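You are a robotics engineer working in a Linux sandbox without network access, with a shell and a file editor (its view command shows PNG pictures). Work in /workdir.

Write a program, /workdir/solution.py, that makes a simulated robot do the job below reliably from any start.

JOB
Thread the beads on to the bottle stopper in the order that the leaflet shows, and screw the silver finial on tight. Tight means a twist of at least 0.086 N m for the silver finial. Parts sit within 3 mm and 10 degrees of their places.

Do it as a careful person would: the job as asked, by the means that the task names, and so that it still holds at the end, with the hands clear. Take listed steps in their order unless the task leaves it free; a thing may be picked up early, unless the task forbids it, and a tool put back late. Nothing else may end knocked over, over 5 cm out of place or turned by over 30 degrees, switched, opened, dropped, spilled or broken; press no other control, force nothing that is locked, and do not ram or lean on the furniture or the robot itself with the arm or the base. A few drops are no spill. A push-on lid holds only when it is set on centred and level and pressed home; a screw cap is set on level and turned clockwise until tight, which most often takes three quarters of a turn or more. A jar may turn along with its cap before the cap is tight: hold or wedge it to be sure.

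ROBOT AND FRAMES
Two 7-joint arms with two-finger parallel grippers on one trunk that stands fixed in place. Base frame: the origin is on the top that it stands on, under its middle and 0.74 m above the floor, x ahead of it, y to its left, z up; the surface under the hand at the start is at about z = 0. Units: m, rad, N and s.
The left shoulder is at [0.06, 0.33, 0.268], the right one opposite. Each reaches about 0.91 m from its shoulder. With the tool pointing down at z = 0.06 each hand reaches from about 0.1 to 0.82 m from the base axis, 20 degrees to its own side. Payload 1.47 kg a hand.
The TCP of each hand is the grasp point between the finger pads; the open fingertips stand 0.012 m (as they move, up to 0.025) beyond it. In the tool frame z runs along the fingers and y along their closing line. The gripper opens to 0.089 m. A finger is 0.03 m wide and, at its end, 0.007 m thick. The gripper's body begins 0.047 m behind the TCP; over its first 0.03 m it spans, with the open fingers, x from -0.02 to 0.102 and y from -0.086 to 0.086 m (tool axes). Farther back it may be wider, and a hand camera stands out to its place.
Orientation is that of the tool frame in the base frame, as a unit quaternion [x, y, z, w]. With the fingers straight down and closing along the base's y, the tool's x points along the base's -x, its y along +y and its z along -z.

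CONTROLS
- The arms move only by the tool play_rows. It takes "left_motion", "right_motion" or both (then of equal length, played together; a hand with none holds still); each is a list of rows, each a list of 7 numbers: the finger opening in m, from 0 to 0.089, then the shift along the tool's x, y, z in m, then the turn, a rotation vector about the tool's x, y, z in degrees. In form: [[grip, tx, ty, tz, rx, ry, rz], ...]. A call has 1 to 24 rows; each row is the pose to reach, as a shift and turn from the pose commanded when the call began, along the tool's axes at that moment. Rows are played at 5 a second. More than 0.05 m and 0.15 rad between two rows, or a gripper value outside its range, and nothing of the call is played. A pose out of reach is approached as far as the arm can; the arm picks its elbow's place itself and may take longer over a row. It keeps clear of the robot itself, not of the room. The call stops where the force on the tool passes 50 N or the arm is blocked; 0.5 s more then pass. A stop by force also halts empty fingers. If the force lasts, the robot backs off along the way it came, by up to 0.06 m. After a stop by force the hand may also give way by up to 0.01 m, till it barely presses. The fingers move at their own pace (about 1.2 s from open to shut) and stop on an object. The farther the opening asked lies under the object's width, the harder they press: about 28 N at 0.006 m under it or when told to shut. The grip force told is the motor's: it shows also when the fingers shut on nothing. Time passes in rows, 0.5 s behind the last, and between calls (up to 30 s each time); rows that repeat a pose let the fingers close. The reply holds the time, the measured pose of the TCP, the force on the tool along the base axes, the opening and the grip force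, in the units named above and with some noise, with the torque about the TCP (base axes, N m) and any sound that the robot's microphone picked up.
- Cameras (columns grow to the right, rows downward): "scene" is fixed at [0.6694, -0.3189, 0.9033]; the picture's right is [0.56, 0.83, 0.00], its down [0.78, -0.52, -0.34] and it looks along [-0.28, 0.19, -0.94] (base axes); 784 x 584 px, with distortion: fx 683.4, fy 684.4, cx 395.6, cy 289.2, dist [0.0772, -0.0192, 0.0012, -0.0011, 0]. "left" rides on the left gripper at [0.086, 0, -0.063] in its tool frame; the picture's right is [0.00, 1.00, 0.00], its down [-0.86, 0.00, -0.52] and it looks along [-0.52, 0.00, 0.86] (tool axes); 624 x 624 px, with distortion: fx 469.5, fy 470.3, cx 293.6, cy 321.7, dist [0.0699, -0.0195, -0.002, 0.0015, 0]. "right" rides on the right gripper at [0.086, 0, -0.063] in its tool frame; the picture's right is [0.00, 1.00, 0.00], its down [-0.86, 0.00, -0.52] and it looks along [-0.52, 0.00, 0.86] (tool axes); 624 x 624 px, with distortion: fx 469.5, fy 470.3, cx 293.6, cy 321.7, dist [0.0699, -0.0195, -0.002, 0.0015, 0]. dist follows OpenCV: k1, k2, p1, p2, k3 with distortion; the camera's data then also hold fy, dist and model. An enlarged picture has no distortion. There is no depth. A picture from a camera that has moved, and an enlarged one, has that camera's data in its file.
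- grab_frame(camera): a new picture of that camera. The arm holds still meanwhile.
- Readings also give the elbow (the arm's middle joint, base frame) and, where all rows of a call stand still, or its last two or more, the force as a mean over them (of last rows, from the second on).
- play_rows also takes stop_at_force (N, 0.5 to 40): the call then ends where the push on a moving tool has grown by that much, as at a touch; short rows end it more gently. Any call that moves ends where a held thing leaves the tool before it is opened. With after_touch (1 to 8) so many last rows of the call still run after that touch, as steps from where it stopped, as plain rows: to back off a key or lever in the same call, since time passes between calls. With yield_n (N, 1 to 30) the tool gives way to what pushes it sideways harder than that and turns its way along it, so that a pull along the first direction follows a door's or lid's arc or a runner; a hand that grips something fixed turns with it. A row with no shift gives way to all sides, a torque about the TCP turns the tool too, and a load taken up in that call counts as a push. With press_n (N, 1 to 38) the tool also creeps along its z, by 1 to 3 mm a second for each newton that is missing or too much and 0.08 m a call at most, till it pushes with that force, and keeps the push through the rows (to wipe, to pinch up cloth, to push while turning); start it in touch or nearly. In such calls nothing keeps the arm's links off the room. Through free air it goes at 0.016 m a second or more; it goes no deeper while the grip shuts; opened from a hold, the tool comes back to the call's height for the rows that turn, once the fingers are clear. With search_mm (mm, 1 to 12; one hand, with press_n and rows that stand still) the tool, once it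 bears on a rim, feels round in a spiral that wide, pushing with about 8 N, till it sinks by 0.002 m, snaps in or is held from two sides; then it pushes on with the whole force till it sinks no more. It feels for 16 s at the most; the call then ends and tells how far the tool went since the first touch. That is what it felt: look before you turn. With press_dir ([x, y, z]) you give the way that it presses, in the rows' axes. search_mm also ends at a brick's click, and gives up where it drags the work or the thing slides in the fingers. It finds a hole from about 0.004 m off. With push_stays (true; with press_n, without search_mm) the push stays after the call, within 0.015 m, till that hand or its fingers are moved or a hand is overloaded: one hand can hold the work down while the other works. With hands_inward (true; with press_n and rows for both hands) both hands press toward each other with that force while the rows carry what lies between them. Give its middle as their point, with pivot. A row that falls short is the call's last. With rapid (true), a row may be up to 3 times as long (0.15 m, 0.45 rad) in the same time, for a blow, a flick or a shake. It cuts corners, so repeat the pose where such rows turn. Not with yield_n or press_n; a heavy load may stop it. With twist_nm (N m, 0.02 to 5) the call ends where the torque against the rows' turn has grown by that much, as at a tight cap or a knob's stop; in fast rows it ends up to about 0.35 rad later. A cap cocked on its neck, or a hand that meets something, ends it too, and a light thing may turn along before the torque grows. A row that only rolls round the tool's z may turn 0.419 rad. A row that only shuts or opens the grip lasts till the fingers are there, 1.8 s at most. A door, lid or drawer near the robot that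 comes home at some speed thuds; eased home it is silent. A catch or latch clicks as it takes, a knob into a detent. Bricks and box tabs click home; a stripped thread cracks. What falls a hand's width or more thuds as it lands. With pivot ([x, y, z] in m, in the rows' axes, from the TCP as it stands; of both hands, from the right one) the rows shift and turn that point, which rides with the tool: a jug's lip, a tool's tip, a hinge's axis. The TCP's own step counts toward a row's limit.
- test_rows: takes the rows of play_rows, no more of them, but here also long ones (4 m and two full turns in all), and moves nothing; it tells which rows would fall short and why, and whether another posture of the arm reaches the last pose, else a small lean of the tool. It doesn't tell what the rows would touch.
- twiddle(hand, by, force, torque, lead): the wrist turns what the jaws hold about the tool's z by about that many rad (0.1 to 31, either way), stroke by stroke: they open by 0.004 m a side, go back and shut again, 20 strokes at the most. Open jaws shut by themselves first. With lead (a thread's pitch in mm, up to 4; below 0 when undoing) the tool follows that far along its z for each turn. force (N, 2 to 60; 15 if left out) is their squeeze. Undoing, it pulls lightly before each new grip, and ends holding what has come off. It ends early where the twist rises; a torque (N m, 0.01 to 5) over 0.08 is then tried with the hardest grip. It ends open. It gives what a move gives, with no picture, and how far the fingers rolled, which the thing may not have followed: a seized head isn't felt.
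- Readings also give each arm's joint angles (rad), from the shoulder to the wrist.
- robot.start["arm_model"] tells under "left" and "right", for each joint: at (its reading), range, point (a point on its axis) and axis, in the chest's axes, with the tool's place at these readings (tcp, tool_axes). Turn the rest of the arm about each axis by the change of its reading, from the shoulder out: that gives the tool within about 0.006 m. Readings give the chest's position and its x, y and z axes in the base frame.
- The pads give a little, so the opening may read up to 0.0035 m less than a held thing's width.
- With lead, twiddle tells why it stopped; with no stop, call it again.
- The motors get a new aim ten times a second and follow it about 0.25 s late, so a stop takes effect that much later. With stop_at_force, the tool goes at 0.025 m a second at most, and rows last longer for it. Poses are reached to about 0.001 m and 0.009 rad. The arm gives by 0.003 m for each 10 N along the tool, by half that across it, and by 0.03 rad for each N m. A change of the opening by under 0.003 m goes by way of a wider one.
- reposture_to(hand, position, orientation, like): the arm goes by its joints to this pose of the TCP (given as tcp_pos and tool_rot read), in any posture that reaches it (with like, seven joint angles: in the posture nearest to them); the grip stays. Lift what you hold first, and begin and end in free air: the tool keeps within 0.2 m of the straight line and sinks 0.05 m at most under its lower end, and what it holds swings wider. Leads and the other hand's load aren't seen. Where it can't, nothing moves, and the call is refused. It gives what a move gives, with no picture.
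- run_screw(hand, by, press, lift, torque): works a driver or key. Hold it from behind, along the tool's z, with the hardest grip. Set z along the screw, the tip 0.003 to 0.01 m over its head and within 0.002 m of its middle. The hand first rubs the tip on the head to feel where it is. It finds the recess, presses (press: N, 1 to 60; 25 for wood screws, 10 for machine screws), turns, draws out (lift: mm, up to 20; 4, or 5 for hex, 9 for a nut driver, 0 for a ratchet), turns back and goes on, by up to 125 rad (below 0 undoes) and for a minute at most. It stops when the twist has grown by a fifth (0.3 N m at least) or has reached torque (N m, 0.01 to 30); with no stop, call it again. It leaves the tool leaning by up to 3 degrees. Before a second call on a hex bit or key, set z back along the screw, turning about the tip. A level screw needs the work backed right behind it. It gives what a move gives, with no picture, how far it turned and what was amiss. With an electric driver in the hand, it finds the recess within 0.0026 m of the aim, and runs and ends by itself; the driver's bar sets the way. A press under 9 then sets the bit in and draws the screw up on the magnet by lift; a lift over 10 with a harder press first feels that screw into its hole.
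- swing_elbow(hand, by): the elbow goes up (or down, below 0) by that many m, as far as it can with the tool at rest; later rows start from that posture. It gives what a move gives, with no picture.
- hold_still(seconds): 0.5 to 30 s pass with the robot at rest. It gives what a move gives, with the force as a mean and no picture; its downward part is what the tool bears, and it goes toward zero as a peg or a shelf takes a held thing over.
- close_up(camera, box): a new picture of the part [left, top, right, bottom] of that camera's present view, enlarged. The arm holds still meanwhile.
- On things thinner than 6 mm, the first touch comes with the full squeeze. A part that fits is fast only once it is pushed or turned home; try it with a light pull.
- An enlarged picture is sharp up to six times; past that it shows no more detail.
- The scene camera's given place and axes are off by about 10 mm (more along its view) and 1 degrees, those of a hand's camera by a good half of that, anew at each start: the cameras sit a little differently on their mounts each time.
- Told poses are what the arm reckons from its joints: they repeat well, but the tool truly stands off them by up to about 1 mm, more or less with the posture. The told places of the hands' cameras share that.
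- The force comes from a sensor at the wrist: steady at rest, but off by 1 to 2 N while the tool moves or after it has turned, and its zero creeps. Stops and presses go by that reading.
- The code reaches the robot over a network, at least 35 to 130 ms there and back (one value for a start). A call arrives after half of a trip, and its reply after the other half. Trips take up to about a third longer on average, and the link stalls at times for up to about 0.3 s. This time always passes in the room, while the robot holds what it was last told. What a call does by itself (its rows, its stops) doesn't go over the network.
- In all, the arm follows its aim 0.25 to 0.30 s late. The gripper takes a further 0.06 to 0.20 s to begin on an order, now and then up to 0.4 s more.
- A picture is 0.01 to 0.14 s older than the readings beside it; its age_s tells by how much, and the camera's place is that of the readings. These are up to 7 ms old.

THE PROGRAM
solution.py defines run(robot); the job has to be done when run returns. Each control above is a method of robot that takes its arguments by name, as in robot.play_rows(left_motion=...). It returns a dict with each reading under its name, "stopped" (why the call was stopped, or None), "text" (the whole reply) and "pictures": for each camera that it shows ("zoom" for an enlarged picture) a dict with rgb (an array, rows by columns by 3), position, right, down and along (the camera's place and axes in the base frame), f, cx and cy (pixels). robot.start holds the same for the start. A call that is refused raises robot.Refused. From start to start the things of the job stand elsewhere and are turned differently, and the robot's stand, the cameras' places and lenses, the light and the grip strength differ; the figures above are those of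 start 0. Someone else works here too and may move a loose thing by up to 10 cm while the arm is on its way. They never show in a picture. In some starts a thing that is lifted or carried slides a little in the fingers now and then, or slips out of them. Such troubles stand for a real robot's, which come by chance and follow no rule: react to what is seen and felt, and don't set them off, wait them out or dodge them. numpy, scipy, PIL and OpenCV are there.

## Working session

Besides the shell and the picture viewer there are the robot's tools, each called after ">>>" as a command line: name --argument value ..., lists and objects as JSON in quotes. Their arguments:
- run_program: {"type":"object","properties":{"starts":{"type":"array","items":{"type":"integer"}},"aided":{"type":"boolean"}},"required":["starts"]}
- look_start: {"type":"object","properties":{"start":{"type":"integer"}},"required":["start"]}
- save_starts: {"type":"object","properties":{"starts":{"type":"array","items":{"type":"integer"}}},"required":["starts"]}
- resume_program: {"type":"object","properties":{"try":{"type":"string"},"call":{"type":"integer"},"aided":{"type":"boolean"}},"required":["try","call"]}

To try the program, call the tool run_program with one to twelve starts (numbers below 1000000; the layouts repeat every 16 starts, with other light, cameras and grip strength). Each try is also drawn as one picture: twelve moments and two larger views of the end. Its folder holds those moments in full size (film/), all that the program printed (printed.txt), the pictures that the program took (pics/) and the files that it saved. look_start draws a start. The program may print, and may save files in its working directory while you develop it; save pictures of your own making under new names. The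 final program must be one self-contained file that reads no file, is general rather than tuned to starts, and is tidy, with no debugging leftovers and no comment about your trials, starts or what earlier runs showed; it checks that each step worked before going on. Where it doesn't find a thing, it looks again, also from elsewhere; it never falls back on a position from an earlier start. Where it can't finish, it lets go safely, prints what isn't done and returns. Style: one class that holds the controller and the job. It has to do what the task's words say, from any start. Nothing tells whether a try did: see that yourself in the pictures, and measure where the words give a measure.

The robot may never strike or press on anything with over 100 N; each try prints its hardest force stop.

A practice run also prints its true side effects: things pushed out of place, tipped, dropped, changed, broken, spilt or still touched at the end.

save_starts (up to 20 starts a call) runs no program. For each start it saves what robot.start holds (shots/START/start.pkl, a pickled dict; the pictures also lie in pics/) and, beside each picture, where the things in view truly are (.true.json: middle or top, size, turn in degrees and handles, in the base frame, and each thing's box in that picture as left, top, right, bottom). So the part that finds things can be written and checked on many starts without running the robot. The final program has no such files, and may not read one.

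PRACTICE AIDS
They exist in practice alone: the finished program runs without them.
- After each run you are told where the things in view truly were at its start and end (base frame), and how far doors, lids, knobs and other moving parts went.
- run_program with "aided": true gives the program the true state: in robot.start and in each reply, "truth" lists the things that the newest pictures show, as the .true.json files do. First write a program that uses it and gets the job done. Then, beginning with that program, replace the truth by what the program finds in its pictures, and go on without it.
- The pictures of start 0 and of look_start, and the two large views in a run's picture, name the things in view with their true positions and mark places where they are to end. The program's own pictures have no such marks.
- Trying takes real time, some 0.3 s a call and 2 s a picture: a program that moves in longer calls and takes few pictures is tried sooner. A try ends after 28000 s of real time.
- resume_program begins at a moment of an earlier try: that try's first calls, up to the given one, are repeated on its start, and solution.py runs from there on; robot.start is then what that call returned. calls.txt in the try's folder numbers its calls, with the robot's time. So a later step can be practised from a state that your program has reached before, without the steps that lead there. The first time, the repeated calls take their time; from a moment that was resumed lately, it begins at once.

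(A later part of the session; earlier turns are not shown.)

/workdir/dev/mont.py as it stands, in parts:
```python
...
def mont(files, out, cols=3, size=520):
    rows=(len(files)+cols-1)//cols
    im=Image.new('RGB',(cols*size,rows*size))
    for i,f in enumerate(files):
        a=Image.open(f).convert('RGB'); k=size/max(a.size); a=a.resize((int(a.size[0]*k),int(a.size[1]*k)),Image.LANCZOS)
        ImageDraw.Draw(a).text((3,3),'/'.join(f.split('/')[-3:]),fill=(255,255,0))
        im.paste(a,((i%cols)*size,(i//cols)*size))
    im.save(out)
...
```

>>> run_program --starts '[100,103,97,111]' --aided true

```text
start 100: the program ran to its end; ended at 110 s after 88 calls; force stops 0; side effects: none; picture: runs/013_start100/film.png
truly, at the start (base frame, m): gold spacer bead middle [0.342, -0.225, 0.013], turned -119.0 degrees; teal faceted bead middle [0.568, -0.219, 0.011], turned -42.0 degrees; white pearl bead middle [0.499, -0.021, 0.019], turned -51.0 degrees; pink drum bead middle [0.318, 0.001, 0.013], turned -62.0 degrees; gold spacer bead middle [0.566, -0.031, 0.005], turned -95.0 degrees; silver finial middle [0.271, 0.048, 0.013], turned -54.0 degrees; bottle stopper middle [0.395, -0.06, 0.085], turned 90.0 degrees; red pearl bead middle [0.475, 0.085, 0.019], turned 90.0 degrees; stopper leaflet middle [0.164, -0.03, 0.133], turned 91.0 degrees; bead board middle [0.425, -0.06, 0.029], turned 90.0 degrees; purple faceted bead middle [0.475, -0.205, 0.019], turned 90.0 degrees
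truly, at the end (base frame, m): gold spacer bead middle [0.342, -0.225, 0.013], turned -119.0 degrees; teal faceted bead middle [0.568, -0.219, 0.011], turned -42.0 degrees; white pearl bead middle [0.499, -0.021, 0.019], turned -51.0 degrees; pink drum bead middle [0.318, 0.001, 0.013], turned -62.0 degrees; gold spacer bead middle [0.566, -0.031, 0.005], turned -95.0 degrees; silver finial middle [0.285, 0.04, 0.013], turned -63.0 degrees
right 2.9 3.9 [ 0.33 -0.5   0.33] 0.02 None
left 3.0 3.5 [0.33 0.5  0.33] 0.02 None
right 2.6 2.3 [ 0.34 -0.33  0.38] 0.08 stopped (right hand): the arm was blocked (upper arm on something outside); the commanded pose is now the measured one
right 2.0 2.5 [ 0.34 -0.1   0.38] 0.04 None
right 3.2 3.8 [ 0.44 -0.02  0.38] 0.05 None
right 2.9 3.2 [ 0.42 -0.03  0.33] 0.0 None
right 1.3 1.3 [ 0.4504 -0.06    0.33  ] 0.01 None
right 1.2 1.3 [ 0.4543 -0.06    0.24  ] 0.01 None
right 2.4 2.6 [ 0.3247 -0.0361  0.24  ] 0.05 None
right 1.5 1.2 [ 0.4509 -0.0426  0.24  ] 0.01 None
right 3.2 3.1 [ 0.3701 -0.0744  0.24  ] 0.01 None
right 2.4 2.6 [ 0.4509 -0.0774  0.24  ] 0.02 None
right 2.2 2.5 [ 0.4064 -0.1334  0.24  ] 0.02 None
right 2.5 2.5 [0.395  0.0005 0.26  ] 0.03 None
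right 1.9 2.2 [ 0.2812 -0.1197  0.24  ] 0.01 None
right 2.0 2.1 [ 0.4028 -0.1197  0.24  ] 0.05 None
right 1.8 2.0 [ 0.4636 -0.225   0.24  ] 0.02 None
right 2.7 2.9 [0.5023 0.0793 0.24  ] 0.04 None
unreach right [0.6297 0.0793 0.24  ]
right 5.3 5.4 [ 0.5023 -0.1413  0.24  ] 0.12 None
unreach right [ 0.6934 -0.031   0.24  ]
right 6.5 7.2 [ 0.4386 -0.031   0.24  ] 0.14 None
right 2.0 2.1 [ 0.5065 -0.1124  0.24  ] 0.03 None
right 2.1 2.0 [ 0.6295 -0.1124  0.24  ] 0.01 None
right 1.9 2.3 [ 0.6911 -0.219   0.24  ] 0.01 None
right 2.7 3.5 [0.4403 0.0806 0.24  ] 0.04 None
right 2.0 2.0 [0.5577 0.0806 0.24  ] 0.01 None
right 1.9 1.7 [ 0.6163 -0.021   0.24  ] 0.02 None
right 2.4 2.6 [ 0.33 -0.5   0.33] 0.02 None
left 2.4 2.3 [0.34 0.33 0.38] 0.09 stopped (left hand): the arm was blocked (upper arm on something outside); the commanded pose is now the measured one
left 2.2 2.3 [0.34 0.1  0.38] 0.05 None
left 3.2 3.5 [0.44 0.02 0.38] 0.08 None
left 2.9 3.1 [0.42 0.03 0.33] 0.03 None
left 1.2 1.3 [ 0.4504 -0.06    0.33  ] 0.04 None
left 1.3 1.6 [ 0.4543 -0.06    0.24  ] 0.04 None
left 2.3 2.2 [ 0.4094 -0.1328  0.24  ] 0.03 None
left 1.6 1.7 [ 0.3391 -0.0774  0.24  ] 0.05 None
left 3.2 3.1 [ 0.3701 -0.0456  0.24  ] 0.02 None
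left 2.3 2.2 [ 0.3391 -0.0426  0.24  ] 0.03 None
left 2.1 2.0 [ 0.4692 -0.0616  0.24  ] 0.04 None
left 2.3 2.2 [ 0.395  -0.1205  0.26  ] 0.01 None
left 3.6 3.6 [0.3788 0.1063 0.24  ] 0.03 None
left 2.1 2.1 [0.4396 0.001  0.24  ] 0.06 None
left 2.0 2.0 [0.3458 0.1453 0.24  ] 0.01 None
left 2.8 2.7 [ 0.3458 -0.0653  0.24  ] 0.08 None
left 1.9 2.0 [0.4066 0.04   0.24  ] 0.03 None
left 2.4 2.5 [0.33 0.5  0.33] 0.02 None

start 103: the program ran to its end; ended at 101 s after 90 calls; force stops 0; side effects: none; picture: runs/013_start103/film.png
truly, at the start (base frame, m): gold spacer bead middle [0.502, -0.213, 0.013], turned -88.0 degrees; teal faceted bead middle [0.574, 0.176, 0.011], turned 55.0 degrees; white pearl bead middle [0.56, -0.162, 0.011], turned -11.0 degrees; pink drum bead middle [0.393, -0.286, 0.008], turned 163.0 degrees; gold spacer bead middle [0.409, -0.193, 0.013], turned -2.0 degrees; silver finial middle [0.58, 0.092, 0.012], turned 108.0 degrees; bottle stopper middle [0.395, -0.01, 0.085], turned 90.0 degrees; bead board middle [0.425, -0.01, 0.029], turned 90.0 degrees; red pearl bead middle [0.475, 0.135, 0.019], turned 90.0 degrees; purple faceted bead middle [0.475, -0.155, 0.019], turned 90.0 degrees; stopper leaflet middle [0.185, 0.043, 0.133], turned 95.0 degrees
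truly, at the end (base frame, m): gold spacer bead middle [0.502, -0.213, 0.013], turned -88.0 degrees; teal faceted bead middle [0.574, 0.176, 0.011], turned 55.0 degrees; white pearl bead middle [0.56, -0.162, 0.011], turned -11.0 degrees; pink drum bead middle [0.393, -0.286, 0.008], turned 163.0 degrees; gold spacer bead middle [0.409, -0.193, 0.013], turned -2.0 degrees; silver finial middle [0.58, 0.092, 0.012], turned 108.0 degrees
right 3.6 4.2 [ 0.33 -0.5   0.33] 0.02 None
left 2.9 3.7 [0.33 0.5  0.33] 0.01 None
right 2.4 2.6 [ 0.34 -0.33  0.38] 0.08 stopped (right hand): the arm was blocked (upper arm on something outside); the commanded pose is now the measured one
right 1.8 2.8 [ 0.34 -0.1   0.38] 0.04 None
right 3.1 3.8 [ 0.44 -0.02  0.38] 0.04 None
right 2.7 2.9 [ 0.42 -0.03  0.33] 0.01 None
right 1.1 1.2 [ 0.4504 -0.01    0.33  ] 0.03 None
right 1.1 1.0 [ 0.4543 -0.01    0.24  ] 0.04 None
right 2.3 2.3 [0.3247 0.0139 0.24  ] 0.04 None
right 1.9 2.1 [0.4509 0.0074 0.24  ] 0.04 None
right 3.8 3.7 [ 0.3701 -0.0244  0.24  ] 0.02 None
right 2.3 2.5 [ 0.4509 -0.0274  0.24  ] 0.03 None
right 1.8 2.1 [ 0.4064 -0.0834  0.24  ] 0.05 None
right 2.2 2.8 [0.395  0.0505 0.26  ] 0.08 None
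right 1.9 2.2 [ 0.4412 -0.1077  0.24  ] 0.03 None
right 1.9 2.1 [ 0.5628 -0.1077  0.24  ] 0.0 None
right 1.8 1.9 [ 0.6236 -0.213   0.24  ] 0.0 None
right 2.6 2.8 [ 0.3482 -0.0877  0.24  ] 0.02 None
right 1.9 2.0 [ 0.4698 -0.0877  0.24  ] 0.02 None
right 1.8 2.0 [ 0.5306 -0.193   0.24  ] 0.11 None
right 2.9 3.4 [ 0.4985 -0.0554  0.24  ] 0.01 None
right 1.9 2.3 [ 0.6215 -0.0554  0.24  ] 0.02 None
right 1.8 1.9 [ 0.6831 -0.162   0.24  ] 0.0 None
right 2.9 3.6 [ 0.3304 -0.1776  0.24  ] 0.01 None
right 1.8 2.1 [ 0.4556 -0.1776  0.24  ] 0.02 None
right 1.7 2.3 [ 0.5182 -0.286   0.24  ] 0.08 None
right 1.6 2.0 [ 0.33 -0.5   0.33] 0.02 None
left 2.4 2.2 [0.34 0.33 0.38] 0.08 stopped (left hand): the arm was blocked (upper arm on something outside); the commanded pose is now the measured one
left 1.8 1.8 [0.34 0.1  0.38] 0.04 None
left 3.0 3.0 [0.44 0.02 0.38] 0.03 None
left 2.8 3.1 [0.42 0.03 0.33] 0.01 None
left 1.0 1.3 [ 0.4504 -0.01    0.33  ] 0.05 None
left 1.2 1.2 [ 0.4543 -0.01    0.24  ] 0.05 None
left 2.1 2.3 [ 0.4094 -0.0828  0.24  ] 0.04 None
left 1.5 1.8 [ 0.3391 -0.0274  0.24  ] 0.05 None
left 3.1 3.8 [0.3701 0.0044 0.24  ] 0.01 None
left 2.1 2.3 [0.3391 0.0074 0.24  ] 0.0 None
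left 2.0 2.1 [ 0.4692 -0.0116  0.24  ] 0.03 None
left 2.1 2.1 [ 0.395  -0.0705  0.26  ] 0.0 None
left 2.0 2.0 [0.5125 0.0694 0.24  ] 0.04 None
left 1.9 1.7 [0.6355 0.0694 0.24  ] 0.01 None
left 1.8 1.7 [0.6971 0.176  0.24  ] 0.01 None
left 2.7 2.9 [ 0.5188 -0.014   0.24  ] 0.04 None
left 1.9 1.9 [ 0.6412 -0.014   0.24  ] 0.01 None
unreach left [0.7023 0.092  0.24  ]
left 3.1 3.1 [0.4577 0.092  0.24  ] 0.05 None
left 3.1 3.0 [0.33 0.5  0.33] 0.01 None

start 97: the program ran to its end; ended at 111 s after 90 calls; force stops 0; side effects: none; picture: runs/013_start97/film.png
truly, at the start (base frame, m): gold spacer bead middle [0.395, -0.025, 0.013], turned 59.0 degrees; teal faceted bead middle [0.543, 0.153, 0.013], turned -90.0 degrees; white pearl bead middle [0.345, 0.163, 0.019], turned -44.0 degrees; pink drum bead middle [0.506, 0.096, 0.016], turned 159.0 degrees; gold spacer bead middle [0.579, 0.116, 0.005], turned -47.0 degrees; silver finial middle [0.408, 0.155, 0.021], turned 60.0 degrees; stopper leaflet middle [0.198, -0.032, 0.133], turned 90.0 degrees; purple faceted bead middle [0.475, -0.055, 0.019], turned 90.0 degrees; bottle stopper middle [0.395, 0.09, 0.085], turned 90.0 degrees; bead board middle [0.425, 0.09, 0.029], turned 90.0 degrees; red pearl bead middle [0.475, 0.235, 0.019], turned 90.0 degrees
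truly, at the end (base frame, m): gold spacer bead middle [0.395, -0.025, 0.013], turned 59.0 degrees; teal faceted bead middle [0.543, 0.153, 0.013], turned -90.0 degrees; white pearl bead middle [0.345, 0.163, 0.019], turned -44.0 degrees; pink drum bead middle [0.506, 0.096, 0.016], turned 159.0 degrees; gold spacer bead middle [0.579, 0.116, 0.005], turned -47.0 degrees; silver finial middle [0.408, 0.155, 0.021], turned 60.0 degrees; red pearl bead middle [0.475, 0.235, 0.019], turned 90.0 degrees
right 2.9 3.3 [ 0.33 -0.5   0.33] 0.02 None
left 3.0 3.2 [0.33 0.5  0.33] 0.02 None
right 1.8 2.0 [ 0.34 -0.33  0.38] 0.05 stopped (right hand): the arm was blocked (upper arm on something outside); the commanded pose is now the measured one
right 2.0 2.5 [ 0.34 -0.1   0.38] 0.04 None
right 3.2 4.0 [ 0.44 -0.02  0.38] 0.08 None
right 3.0 2.9 [ 0.42 -0.03  0.33] 0.03 None
right 1.3 1.2 [0.4504 0.09   0.33  ] 0.04 None
right 1.3 1.3 [0.4543 0.09   0.24  ] 0.04 None
right 2.4 2.4 [0.3247 0.1139 0.24  ] 0.03 None
right 1.4 1.4 [0.4509 0.1074 0.24  ] 0.01 None
right 3.1 3.1 [0.3701 0.0756 0.24  ] 0.16 None
right 2.5 2.9 [0.4509 0.0726 0.24  ] 0.03 None
right 2.0 2.3 [0.4064 0.0166 0.24  ] 0.1 None
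right 2.3 2.5 [0.395  0.1505 0.26  ] 0.02 None
right 2.2 2.3 [0.3342 0.0803 0.24  ] 0.05 None
right 2.0 2.3 [0.4558 0.0803 0.24  ] 0.02 None
right 1.9 2.1 [ 0.5166 -0.025   0.24  ] 0.02 None
right 2.5 2.7 [ 0.33 -0.5   0.33] 0.02 None
left 2.7 3.1 [0.34 0.33 0.38] 0.09 stopped (left hand): the arm was blocked (upper arm on something outside); the commanded pose is now the measured one
left 2.1 2.1 [0.34 0.1  0.38] 0.04 None
left 3.2 3.8 [0.44 0.02 0.38] 0.07 None
left 3.0 2.9 [0.42 0.03 0.33] 0.02 None
left 1.3 1.4 [0.4504 0.09   0.33  ] 0.05 None
left 1.3 1.3 [0.4543 0.09   0.24  ] 0.04 None
left 2.4 2.5 [0.4094 0.0172 0.24  ] 0.08 None
left 1.6 1.7 [0.3391 0.0726 0.24  ] 0.01 None
left 3.4 3.5 [0.3701 0.1044 0.24  ] 0.01 None
left 2.3 2.2 [0.3391 0.1074 0.24  ] 0.01 None
left 2.1 2.0 [0.4692 0.0884 0.24  ] 0.05 None
left 2.4 2.2 [0.395  0.0295 0.26  ] 0.09 None
left 1.9 1.9 [0.5153 0.0057 0.24  ] 0.01 None
left 2.1 2.2 [0.6427 0.0057 0.24  ] 0.01 None
unreach left [0.7064 0.116  0.24  ]
left 3.4 3.7 [0.4516 0.116  0.24  ] 0.05 None
left 2.3 2.3 [0.4822 0.0477 0.24  ] 0.1 None
left 2.0 2.3 [0.6038 0.0477 0.24  ] 0.04 None
left 2.0 2.0 [0.6646 0.153  0.24  ] 0.0 None
left 2.7 2.6 [0.2863 0.0614 0.24  ] 0.0 None
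left 5.0 4.9 [0.2863 0.2646 0.24  ] 0.01 None
left 3.3 3.4 [0.4623 0.163  0.24  ] 0.04 None
left 2.9 3.1 [ 0.4463 -0.0075  0.24  ] 0.03 None
left 2.1 2.2 [ 0.5657 -0.0075  0.24  ] 0.01 None
left 1.9 1.8 [0.6255 0.096  0.24  ] 0.0 None
left 2.0 1.6 [0.466  0.2554 0.24  ] 0.05 None
left 2.3 2.2 [0.35   0.2554 0.24  ] 0.01 None
left 3.3 3.4 [0.5239 0.155  0.24  ] 0.01 None
left 2.9 3.0 [0.33 0.5  0.33] 0.02 None

start 111: the program ran to its end; ended at 105 s after 90 calls; force stops 0; side effects: none; picture: runs/013_start111/film.png
truly, at the start (base frame, m): gold spacer bead middle [0.491, 0.176, 0.013], turned 16.0 degrees; teal faceted bead middle [0.504, 0.122, 0.019], turned 14.0 degrees; white pearl bead middle [0.41, 0.032, 0.019], turned -9.0 degrees; pink drum bead middle [0.351, -0.013, 0.016], turned 164.0 degrees; gold spacer bead middle [0.532, -0.08, 0.009], turned 120.0 degrees; silver finial middle [0.37, 0.241, 0.021], turned -38.0 degrees; bottle stopper middle [0.395, 0.09, 0.085], turned 90.0 degrees; red pearl bead middle [0.475, 0.235, 0.019], turned 90.0 degrees; bead board middle [0.425, 0.09, 0.029], turned 90.0 degrees; stopper leaflet middle [0.195, -0.02, 0.133], turned 87.0 degrees; purple faceted bead middle [0.475, -0.055, 0.019], turned 90.0 degrees
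truly, at the end (base frame, m): gold spacer bead middle [0.491, 0.176, 0.013], turned 16.0 degrees; teal faceted bead middle [0.504, 0.122, 0.019], turned 14.0 degrees; white pearl bead middle [0.41, 0.032, 0.019], turned -9.0 degrees; pink drum bead middle [0.351, -0.013, 0.016], turned 164.0 degrees; gold spacer bead middle [0.532, -0.08, 0.009], turned 120.0 degrees; silver finial middle [0.37, 0.241, 0.021], turned -38.0 degrees; red pearl bead middle [0.475, 0.235, 0.019], turned 90.0 degrees
right 3.0 3.3 [ 0.33 -0.5   0.33] 0.02 None
left 2.8 3.1 [0.33 0.5  0.33] 0.02 None
right 2.6 2.5 [ 0.34 -0.33  0.38] 0.08 stopped (right hand): the arm was blocked (upper arm on something outside); the commanded pose is now the measured one
right 2.0 2.4 [ 0.34 -0.1   0.38] 0.05 None
right 3.2 3.4 [ 0.44 -0.02  0.38] 0.06 None
right 2.8 2.9 [ 0.42 -0.03  0.33] 0.01 None
right 2.1 2.0 [0.4504 0.09   0.33  ] 0.06 None
right 2.1 2.5 [0.4543 0.09   0.24  ] 0.06 None
right 2.4 2.5 [0.3247 0.1139 0.24  ] 0.05 None
right 1.3 1.5 [0.4509 0.1074 0.24  ] 0.01 None
right 3.0 2.9 [0.3701 0.0756 0.24  ] 0.17 None
right 2.5 2.7 [0.4509 0.0726 0.24  ] 0.02 None
right 2.0 2.0 [0.4064 0.0166 0.24  ] 0.1 None
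right 2.4 2.5 [0.395  0.1505 0.26  ] 0.04 None
right 1.9 2.1 [0.4698 0.0278 0.24  ] 0.04 None
right 2.0 2.1 [0.5942 0.0278 0.24  ] 0.02 None
right 2.0 2.1 [ 0.6565 -0.08    0.24  ] 0.0 None
right 2.6 2.4 [0.2913 0.0905 0.24  ] 0.07 None
right 1.9 2.1 [0.4107 0.0905 0.24  ] 0.05 None
right 1.9 1.8 [ 0.4705 -0.013   0.24  ] 0.01 None
right 2.5 2.8 [ 0.33 -0.5   0.33] 0.02 None
left 2.4 3.6 [0.34 0.33 0.38] 0.09 stopped (left hand): the arm was blocked (upper arm on something outside); the commanded pose is now the measured one
left 2.1 2.8 [0.34 0.1  0.38] 0.04 None
left 3.3 3.8 [0.44 0.02 0.38] 0.04 None
left 2.9 3.5 [0.42 0.03 0.33] 0.01 None
left 1.3 1.6 [0.4504 0.09   0.33  ] 0.02 None
left 1.2 1.2 [0.4543 0.09   0.24  ] 0.02 None
left 2.4 2.3 [0.4094 0.0172 0.24  ] 0.1 None
left 1.6 1.5 [0.3391 0.0726 0.24  ] 0.02 None
left 3.3 3.4 [0.3701 0.1044 0.24  ] 0.0 None
left 2.2 2.3 [0.3391 0.1074 0.24  ] 0.01 None
left 2.1 2.2 [0.4692 0.0884 0.24  ] 0.03 None
left 2.4 2.4 [0.395  0.0295 0.26  ] 0.11 None
left 1.9 2.1 [0.4302 0.0707 0.24  ] 0.01 None
left 2.1 2.9 [0.5518 0.0707 0.24  ] 0.01 None
left 1.9 2.2 [0.6126 0.176  0.24  ] 0.01 None
left 2.9 3.1 [0.4453 0.0204 0.24  ] 0.11 None
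left 2.0 2.1 [0.5627 0.0204 0.24  ] 0.01 None
left 1.9 1.5 [0.6213 0.122  0.24  ] 0.0 None
left 2.7 2.4 [ 0.3513 -0.0696  0.24  ] 0.1 None
left 2.0 1.9 [ 0.4687 -0.0696  0.24  ] 0.03 None
left 1.9 1.9 [0.5273 0.032  0.24  ] 0.02 None
left 3.2 3.3 [0.312  0.1406 0.24  ] 0.01 None
left 2.0 1.9 [0.428  0.1406 0.24  ] 0.06 None
left 1.9 1.6 [0.4859 0.241  0.24  ] 0.02 None
left 2.6 2.4 [0.33 0.5  0.33] 0.02 None
```

```bash
cd /workdir; ls -d runs/*; cut -c1-200 runs/013_start100/printed.txt
```

```text
runs/003_start4
runs/004_start0
runs/005_start4
runs/005_start7
runs/006_start3
runs/007_start3
runs/008_start3
runs/009_start3
runs/010_start3
runs/011_start3
runs/012_start3
runs/013_start100
runs/013_start103
runs/013_start111
runs/013_start97
right 2.9 3.9 [ 0.33 -0.5   0.33] 0.02 None
left 3.0 3.5 [0.33 0.5  0.33] 0.02 None
right 2.6 2.3 [ 0.34 -0.33  0.38] 0.08 stopped (right hand): the arm was blocked (upper arm on something outside); the commanded pose is now the measured one
right 2.0 2.5 [ 0.34 -0.1   0.38] 0.04 None
right 3.2 3.8 [ 0.44 -0.02  0.38] 0.05 None
right 2.9 3.2 [ 0.42 -0.03  0.33] 0.0 None
right 1.3 1.3 [ 0.4504 -0.06    0.33  ] 0.01 None
right 1.2 1.3 [ 0.4543 -0.06    0.24  ] 0.01 None
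right 2.4 2.6 [ 0.3247 -0.0361  0.24  ] 0.05 None
right 1.5 1.2 [ 0.4509 -0.0426  0.24  ] 0.01 None
right 3.2 3.1 [ 0.3701 -0.0744  0.24  ] 0.01 None
right 2.4 2.6 [ 0.4509 -0.0774  0.24  ] 0.02 None
right 2.2 2.5 [ 0.4064 -0.1334  0.24  ] 0.02 None
right 2.5 2.5 [0.395  0.0005 0.26  ] 0.03 None
right 1.9 2.2 [ 0.2812 -0.1197  0.24  ] 0.01 None
right 2.0 2.1 [ 0.4028 -0.1197  0.24  ] 0.05 None
right 1.8 2.0 [ 0.4636 -0.225   0.24  ] 0.02 None
right 2.7 2.9 [0.5023 0.0793 0.24  ] 0.04 None
unreach right [0.6297 0.0793 0.24  ]
right 5.3 5.4 [ 0.5023 -0.1413  0.24  ] 0.12 None
unreach right [ 0.6934 -0.031   0.24  ]
right 6.5 7.2 [ 0.4386 -0.031   0.24  ] 0.14 None
right 2.0 2.1 [ 0.5065 -0.1124  0.24  ] 0.03 None
right 2.1 2.0 [ 0.6295 -0.1124  0.24  ] 0.01 None
right 1.9 2.3 [ 0.6911 -0.219   0.24  ] 0.01 None
right 2.7 3.5 [0.4403 0.0806 0.24  ] 0.04 None
right 2.0 2.0 [0.5577 0.0806 0.24  ] 0.01 None
right 1.9 1.7 [ 0.6163 -0.021   0.24  ] 0.02 None
right 2.4 2.6 [ 0.33 -0.5   0.33] 0.02 None
left 2.4 2.3 [0.34 0.33 0.38] 0.09 stopped (left hand): the arm was blocked (upper arm on something outside); the commanded pose is now the measured one
left 2.2 2.3 [0.34 0.1  0.38] 0.05 None
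left 3.2 3.5 [0.44 0.02 0.38] 0.08 None
left 2.9 3.1 [0.42 0.03 0.33] 0.03 None
left 1.2 1.3 [ 0.4504 -0.06    0.33  ] 0.04 None
left 1.3 1.6 [ 0.4543 -0.06    0.24  ] 0.04 None
left 2.3 2.2 [ 0.4094 -0.1328  0.24  ] 0.03 None
left 1.6 1.7 [ 0.3391 -0.0774  0.24  ] 0.05 None
left 3.2 3.1 [ 0.3701 -0.0456  0.24  ] 0.02 None
left 2.3 2.2 [ 0.3391 -0.0426  0.24  ] 0.03 None
left 2.1 2.0 [ 0.4692 -0.0616  0.24  ] 0.04 None
left 2.3 2.2 [ 0.395  -0.1205  0.26  ] 0.01 None
left 3.6 3.6 [0.3788 0.1063 0.24  ] 0.03 None
left 2.1 2.1 [0.4396 0.001  0.24  ] 0.06 None
left 2.0 2.0 [0.3458 0.1453 0.24  ] 0.01 None
left 2.8 2.7 [ 0.3458 -0.0653  0.24  ] 0.08 None
left 1.9 2.0 [0.4066 0.04   0.24  ] 0.03 None
left 2.4 2.5 [0.33 0.5  0.33] 0.02 None
```

```bash
cd /workdir && ls && ls dev runs && cat dev/lib.py && cat dev/e9.py
```

```text
dev
pics
runs
shots
solution.py
start0
dev:
e1.py
e2.py
e3.py
e4.py
e5.py
e6.py
e7.py
e8.py
e9.py
k1.py
k2.py
lib.py
mont.py

runs:
003_start4
004_start0
005_start4
005_start7
006_start3
007_start3
008_start3
009_start3
010_start3
011_start3
012_start3
013_start100
013_start103
013_start111
013_start97
import time, pickle, json
import numpy as np, cv2
from scipy.spatial.transform import Rotation as Rot
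np.set_printoptions(precision=4, suppress=True, linewidth=160)
DOWN = np.array([[-1.,0,0],[0,1,0],[0,0,-1]])
def rz(a): return Rot.from_euler('z', a, degrees=True).as_matrix()
def tool(yaw=0, pitch=0, roll=0):
    return rz(yaw) @ DOWN @ Rot.from_euler('y', pitch, degrees=True).as_matrix() @ Rot.from_euler('x', roll, degrees=True).as_matrix()
class R:
    def __init__(s, robot):
        s.r = robot; s.last = robot.start; s.grip = {'left':0.089,'right':0.089}; s.n=0; s.log=[]
    def pose(s, h):
        return np.array(s.last[h+'_tcp_pos']), Rot.from_quat(s.last[h+'_tool_rot']).as_matrix()
    def call(s, name, **k):
        t=time.time()
        out = getattr(s.r, name)(**k)
        if 'left_tcp_pos' in out: s.last = out
        s.dt=time.time()-t
        return out
    def move(s, h, p, Rm=None, grip=None, step=0.04, astep=0.14, hold=0, **k):
        if grip is not None: s.grip[h]=grip
        while True:
            p0, R0 = s.pose(h)
            if Rm is None: Rm = R0
            d = R0.T @ (np.array(p)-p0); w = Rot.from_matrix(R0.T@Rm).as_rotvec()
            n = int(max(1, np.ceil(np.linalg.norm(d)/step), np.ceil(np.linalg.norm(w)/astep)))
            m = min(n, 24-hold)
            rows = [[s.grip[h], *(d*(i+1)/n), *np.degrees(w*(i+1)/n)] for i in range(m)]
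            rows += [rows[-1]]*hold
            out = s.call('play_rows', **{h+'_motion':[[float(x) for x in r] for r in rows]}, **k)
            if m==n or out['stopped']: 
                if out['stopped']: print('STOPPED', out['stopped'])
                return out
    def keep(s, name, out, cam):
        p = out['pictures'][cam]
        d = dict(p); d['read']={k:v for k,v in out.items() if k not in('pictures','text')}
        pickle.dump(d, open(name+'.pkl','wb'))
        return p
    def grab(s, cam, name):
        return s.keep(name, s.call('grab_frame', camera=cam), cam)
    def zoom(s, cam, box, name):
        return s.keep(name, s.call('close_up', camera=cam, box=[float(b) for b in box]), 'zoom')
def project(p, X):
    d = np.atleast_2d(X)-p['position']
    x = d@p['right']/(d@p['along']); y = d@p['down']/(d@p['along'])
    if 'dist' in p:
        k1,k2,p1,p2,k3 = p['dist']; r2=x*x+y*y; g=1+k1*r2+k2*r2**2+k3*r2**3
        x,y = x*g+2*p1*x*y+p2*(r2+2*x*x), y*g+p1*(r2+2*y*y)+2*p2*x*y
    return np.stack([p['cx']+p['f']*x, p['cy']+p.get('fy',p['f'])*y],-1)
def tip(gap): return 0.012+np.sqrt(0.055**2-(gap/2-0.0089)**2)-0.042
class Kin:
    def __init__(s, start, h):
        m = start['arm_model'][h]; s.at=np.array(m['at']); s.pt=np.array(m['point']); s.ax=np.array(m['axis'])
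        s.ax/=np.linalg.norm(s.ax,axis=1)[:,None]
        s.tcp=np.array(m['tcp']); s.R=np.array(m['tool_axes']).T; s.rng=np.array(m['range'])
        s.cp=np.array(start['chest position'])
    def fk(s,q):
        Rm=np.eye(3); t=s.cp.copy(); P=[];A=[]
        for i in range(7):
            P.append(Rm@s.pt[i]+t); A.append(Rm@s.ax[i])
            Ri=Rot.from_rotvec(s.ax[i]*(q[i]-s.at[i])).as_matrix()
            t=t+Rm@(s.pt[i]-Ri@s.pt[i]); Rm=Rm@Ri
        return Rm@s.tcp+t, Rm@s.R, np.array(P), np.array(A)
    def ik(s,p,Rm,q,it=60):
        q=np.array(q,float)
        for _ in range(it):
            pp,RR,P,A=s.fk(q)
            e=np.r_[p-pp,0.3*Rot.from_matrix(Rm@RR.T).as_rotvec()]
            if np.linalg.norm(e)<1e-4: break
            J=np.vstack([np.cross(A,pp-P).T,0.3*A.T])
            dq=J.T@np.linalg.solve(J@J.T+1e-4*np.eye(6),e)
            q=np.clip(q+dq*min(1,0.3/np.abs(dq).max()),s.rng[:,0],s.rng[:,1])
        return q,np.linalg.norm(e)
def brief(out,h):
    return 't=%.1f p=%s F=%s M=%s gap=%.4f gf=%.1f st=%s'%(out['clock'],out[h+'_tcp_pos'],out[h+'_wrist_force'],out[h+'_moment'],out[h+'_finger_gap'],out[h+'_gripper_force'],out['stopped'])+''.join('\n   | '+l for l in out['text'].split('\n') if not l.startswith(('left_','right_','chest','clock','left joints','right joints')))
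MOUNT=np.array([0.086,0,-0.063]); CAM=np.array([[0,-0.857,-0.5155],[1,0,0],[0,-0.5155,0.857]])
def canon(K,h,p,Rm,j3=0.0):
    sg=1 if h=='left' else -1
    q=np.array([-sg*np.arctan2(p[1]-sg*0.33,p[0]-0.06),0.1,j3,2.0,0,1.1,0.0])
    _,R0,_,A=K.fk(q); M=R0.T@Rm
    q[6]=np.arctan2(M[1,0]-M[0,1],M[0,0]+M[1,1])*np.sign(A[6]@R0[:,2])
    for _ in range(40):
        pp,RR,P,A=K.fk(q)
        e=np.r_[p-pp,0.3*Rot.from_matrix(Rm@RR.T).as_rotvec()]
        if np.linalg.norm(e)<2e-4: break
        J=np.vstack([np.cross(A,pp-P).T,0.3*A.T]); J[:,2]=0
        dq=J.T@np.linalg.solve(J@J.T+1e-4*np.eye(6),e)
        q=q+dq*min(1,0.4/np.abs(dq).max())
    else: return None
    q[6]=(q[6]+np.pi)%(2*np.pi)-np.pi
    if np.all(q>K.rng[:,0]+0.1) and np.all(q<K.rng[:,1]-0.1) and q[3]>0.75: return q
def run(robot):
    r=R(robot); K={h:Kin(robot.start,h) for h in('left','right')}; log=[]; T={}
    def note(out):
        for t in out['truth']:
            k=t['name'].split()[0]
            if k=='gold': k+=str(int(np.linalg.norm(np.array(t['centre'])-T['gold0']['centre'])>0.02)) if 'gold0' in T else '0'
            T[k]=t
    def go(h,p,Rm):
        q=canon(K[h],h,np.array(p),Rm)
        if q is None: print('unreach',h,p); return False
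        t0=r.last['clock']
        try: out=r.call('reposture_to',hand=h,position=[float(x) for x in p],orientation=list(Rot.from_matrix(Rm).as_quat()),like=list(q))
        except robot.Refused as e: print('refused',e); return False
        print(h,'%.1f %.1f'%(out['clock']-t0,r.dt),np.array(p),np.abs(np.array(out[h+'_joint angles'])-q).max().round(2),out['stopped']); return True
    def pic(cam,tag,at=None,half=None):
        if at is None: out=r.call('grab_frame',camera=cam); p=out['pictures'][cam]
        else:
            tp,Rm=r.pose(cam); c=dict(robot.start['pictures'][cam]); A=Rm@CAM
            c.update(position=tp+Rm@MOUNT,right=A[:,0],down=A[:,1],along=A[:,2])
            uv=project(c,at)[0]; w=max(52,c['f']*half/((at-c['position'])@c['along'])); uv=np.clip(uv,w,624-w)
            out=r.call('close_up',camera=cam,box=[uv[0]-w,uv[1]-w,uv[0]+w,uv[1]+w]); p=out['pictures']['zoom']
        if at is None: note(out)
        log.append(dict(cam=cam,tag=tag,T=dict(T),read={k:v for k,v in out.items() if k not in('pictures','text')},**{k:v for k,v in p.items() if k!='rgb'}))
    def aim(at,Rm,u,v,z):
        ray=Rm@CAM@[u,v,1]; off=Rm@MOUNT
        return at+ray*(z+off[2]-at[2])/ray[2]-off
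    note(robot.start)
    PARK={'left':[0.33,0.5,0.33],'right':[0.33,-0.5,0.33]}
    for h in('right','left'): go(h,PARK[h],tool(180))
    pic('scene','scene')
    for h,sg in(('right',-1),('left',1)):
        for p,yaw in(([0.34,sg*0.33,0.38],180),([0.34,sg*0.1,0.38],180),([0.44,sg*0.02,0.38],sg*90)):
            if go(h,p,tool(yaw,20)): pic(h,'wide')
        if go(h,[0.42,sg*0.03,0.33],tool(180,-15)): pic(h,'leaf')
        tipp=np.array(T['bottle']['centre']); tipp[2]=0.158
        for yaw,pitch,u,v,z in((180,0,0,0,0.33),(180,0,0,0.25,0.24),(240,0,-0.35,-0.35,0.24),(270,0,0.35,-0.1,0.24),(150,22,0,0,0.24),(90,0,-0.35,-0.1,0.24),(40,0,0.35,-0.35,0.24),(90,-20,0,0,0.26)):
            Rm=tool(sg*yaw,pitch)
            if go(h,aim(tipp,Rm,u,v,z),Rm): pic(h,'rod',tipp,0.02)
        for k in ('gold0','gold1','teal','white','pink','silver'):
            if k not in T: continue
            c=np.array(T[k]['centre'])
            if (c[1]>0)!=(h=='left'): continue
            n=0
            for base in (60,120,180):
                for yaw in (base,base+180):
                    Rm=tool(sg*yaw); p=aim(c,Rm,0,0.08,0.24); cp=p+Rm@MOUNT
                    d=(cp-c)[:2]; d/=np.linalg.norm(d); w=tipp[:2]-c[:2]
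                    if 0<w@d<0.1 and abs(w[0]*d[1]-w[1]*d[0])<0.05: continue
                    if min(p[0],cp[0])<0.23: continue
                    if go(h,p,Rm): pic(h,k,c,0.03); break
        go(h,PARK[h],tool(180))
    pic('scene','scene')
    pickle.dump(log,open('log.pkl','wb'))
```

```bash
cd /workdir && ls runs/013_start100 runs/013_start100/pics | head -100; cat dev/mont.py; cat shots/0/pics/*scene*.true.json 2>/dev/null | head -150
```

```text
runs/013_start100:
calls.txt
film
film.png
log.pkl
pics
printed.txt
solution.py

runs/013_start100/pics:
000_left.json
000_left.png
000_right.json
000_right.png
000_scene.json
000_scene.png
004_scene.json
004_scene.png
006_right.json
006_right.png
008_right.json
008_right.png
011_right.json
011_right.png
013_right.json
013_right.png
015_zoom.json
015_zoom.png
018_zoom.json
018_zoom.png
020_zoom.json
020_zoom.png
022_zoom.json
022_zoom.png
025_zoom.json
025_zoom.png
027_zoom.json
027_zoom.png
029_zoom.json
029_zoom.png
032_zoom.json
032_zoom.png
034_zoom.json
034_zoom.png
036_zoom.json
036_zoom.png
039_zoom.json
039_zoom.png
041_zoom.json
041_zoom.png
044_zoom.json
044_zoom.png
047_zoom.json
047_zoom.png
049_zoom.json
049_zoom.png
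051_zoom.json
051_zoom.png
054_zoom.json
054_zoom.png
056_zoom.json
056_zoom.png
058_zoom.json
058_zoom.png
061_zoom.json
061_zoom.png
064_left.json
064_left.png
067_left.json
067_left.png
069_left.json
069_left.png
072_left.json
072_left.png
074_zoom.json
074_zoom.png
076_zoom.json
076_zoom.png
078_zoom.json
078_zoom.png
081_zoom.json
081_zoom.png
083_zoom.json
083_zoom.png
086_zoom.json
086_zoom.png
088_zoom.json
088_zoom.png
090_zoom.json
090_zoom.png
093_zoom.json
093_zoom.png
095_zoom.json
095_zoom.png
097_zoom.json
097_zoom.png
100_zoom.json
100_zoom.png
102_zoom.json
102_zoom.png
import sys
from PIL import Image, ImageDraw
def mont(files, out, cols=3, size=520):
    rows=(len(files)+cols-1)//cols
    im=Image.new('RGB',(cols*size,rows*size))
    for i,f in enumerate(files):
        a=Image.open(f).convert('RGB'); k=size/max(a.size); a=a.resize((int(a.size[0]*k),int(a.size[1]*k)),Image.LANCZOS)
        ImageDraw.Draw(a).text((3,3),'/'.join(f.split('/')[-3:]),fill=(255,255,0))
        im.paste(a,((i%cols)*size,(i//cols)*size))
    im.save(out)
if __name__=='__main__':
    mont(sys.argv[4:], sys.argv[1], int(sys.argv[2]), int(sys.argv[3]))
{"time_s": 0.0, "things": [{"name": "gold spacer bead", "centre": [0.392, -0.325, 0.005], "size": [0.021, 0.021, 0.01], "yaw": 166.0, "tilt": 0, "foot_top_z": [0.0, 0.01], "box": [283, 335, 299, 351]}, {"name": "teal faceted bead", "centre": [0.351, 0.074, 0.019], "size": [0.026, 0.026, 0.022], "yaw": -80.0, "tilt": 0, "foot_top_z": [0.008, 0.03], "box": [501, 162, 520, 181]}, {"name": "white pearl bead", "centre": [0.396, -0.235, 0.019], "size": [0.023, 0.023, 0.021], "yaw": 55.0, "tilt": 0, "foot_top_z": [0.008, 0.029], "box": [338, 300, 356, 317]}, {"name": "pink drum bead", "centre": [0.523, -0.081, 0.016], "size": [0.027, 0.027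, 0.015], "yaw": -9.0, "tilt": 0, "foot_top_z": [0.008, 0.023], "box": [483, 313, 504, 334]}, {"name": "gold spacer bead", "centre": [0.331, -0.097, 0.013], "size": [0.021, 0.021, 0.01], "yaw": 28.0, "tilt": 0, "foot_top_z": [0.008, 0.018], "box": [398, 215, 412, 230]}, {"name": "silver finial", "centre": [0.472, -0.05, 0.021], "size": [0.025, 0.025, 0.026], "yaw": 58.0, "tilt": 0, "foot_top_z": [0.008, 0.035], "box": [480, 271, 500, 292]}, {"name": "bottle stopper", "centre": [0.395, -0.06, 0.085], "size": [0.027, 0.027, 0.146], "yaw": 90.0, "tilt": 0, "foot_top_z": [0.012, 0.158], "box": [444, 196, 465, 240]}, {"name": "stopper leaflet", "centre": [0.181, -0.005, 0.133], "size": [0.42, 0.193, 0.265], "yaw": 87.0, "tilt": 0, "foot_top_z": [0.0, 0.265], "box": [214, -9, 553, 233]}, {"name": "bead board", "centre": [0.425, -0.06, 0.029], "size": [0.42, 0.2, 0.058], "yaw": 90.0, "tilt": 0, "foot_top_z": [0.0, 0.058], "box": [300, 137, 626, 404]}, {"name": "red pearl bead", "centre": [0.475, 0.085, 0.019], "size": [0.023, 0.023, 0.021], "yaw": 90.0, "tilt": 0, "foot_top_z": [0.008, 0.029], "box": [560, 224, 578, 242]}, {"name": "purple faceted bead", "centre": [0.475, -0.205, 0.019], "size": [0.026, 0.026, 0.022], "yaw": 90.0, "tilt": 0, "foot_top_z": [0.008, 0.03], "box": [388, 333, 407, 354]}]}
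```

```bash
cd /workdir && cat > dev/ds.py <<'EOF'
import pickle,glob,numpy as np,cv2
def load(run):
    log=pickle.load(open(run+'/log.pkl','rb'))
    fs=sorted(glob.glob(run+'/pics/*.png'))[3:]
    assert len(fs)==len(log),(len(fs),len(log))
    for l,f in zip(log,fs):
        l['file']=f; l['rgb']=cv2.imread(f)[:,:,::-1].copy()
    return log
EOF
python -c "
import sys; sys.path.insert(0,'dev')
from ds import *; from mont import mont
L=load('runs/013_start100')
mont([l['file'] for l in L if l['tag'] in('scene','wide','leaf')][:9],'pics/m1.png',3,600)
mont([l['file'] for l in L if l['tag'] not in('scene','wide','leaf','rod')],'pics/m2.png',6,300)
mont([l['file'] for l in L if l['tag'] in('rod',)],'pics/m3.png',6,300)
print([(l['cam'],l['tag']) for l in L])
"
```

```text
[('scene', 'scene'), ('right', 'wide'), ('right', 'wide'), ('right', 'wide'), ('right', 'leaf'), ('right', 'rod'), ('right', 'rod'), ('right', 'rod'), ('right', 'rod'), ('right', 'rod'), ('right', 'rod'), ('right', 'rod'), ('right', 'rod'), ('right', 'gold0'), ('right', 'gold0'), ('right', 'gold0'), ('right', 'gold1'), ('right', 'gold1'), ('right', 'gold1'), ('right', 'teal'), ('right', 'teal'), ('right', 'teal'), ('right', 'white'), ('right', 'white'), ('right', 'white'), ('left', 'wide'), ('left', 'wide'), ('left', 'wide'), ('left', 'leaf'), ('left', 'rod'), ('left', 'rod'), ('left', 'rod'), ('left', 'rod'), ('left', 'rod'), ('left', 'rod'), ('left', 'rod'), ('left', 'rod'), ('left', 'pink'), ('left', 'pink'), ('left', 'silver'), ('left', 'silver'), ('left', 'silver'), ('scene', 'scene')]
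```

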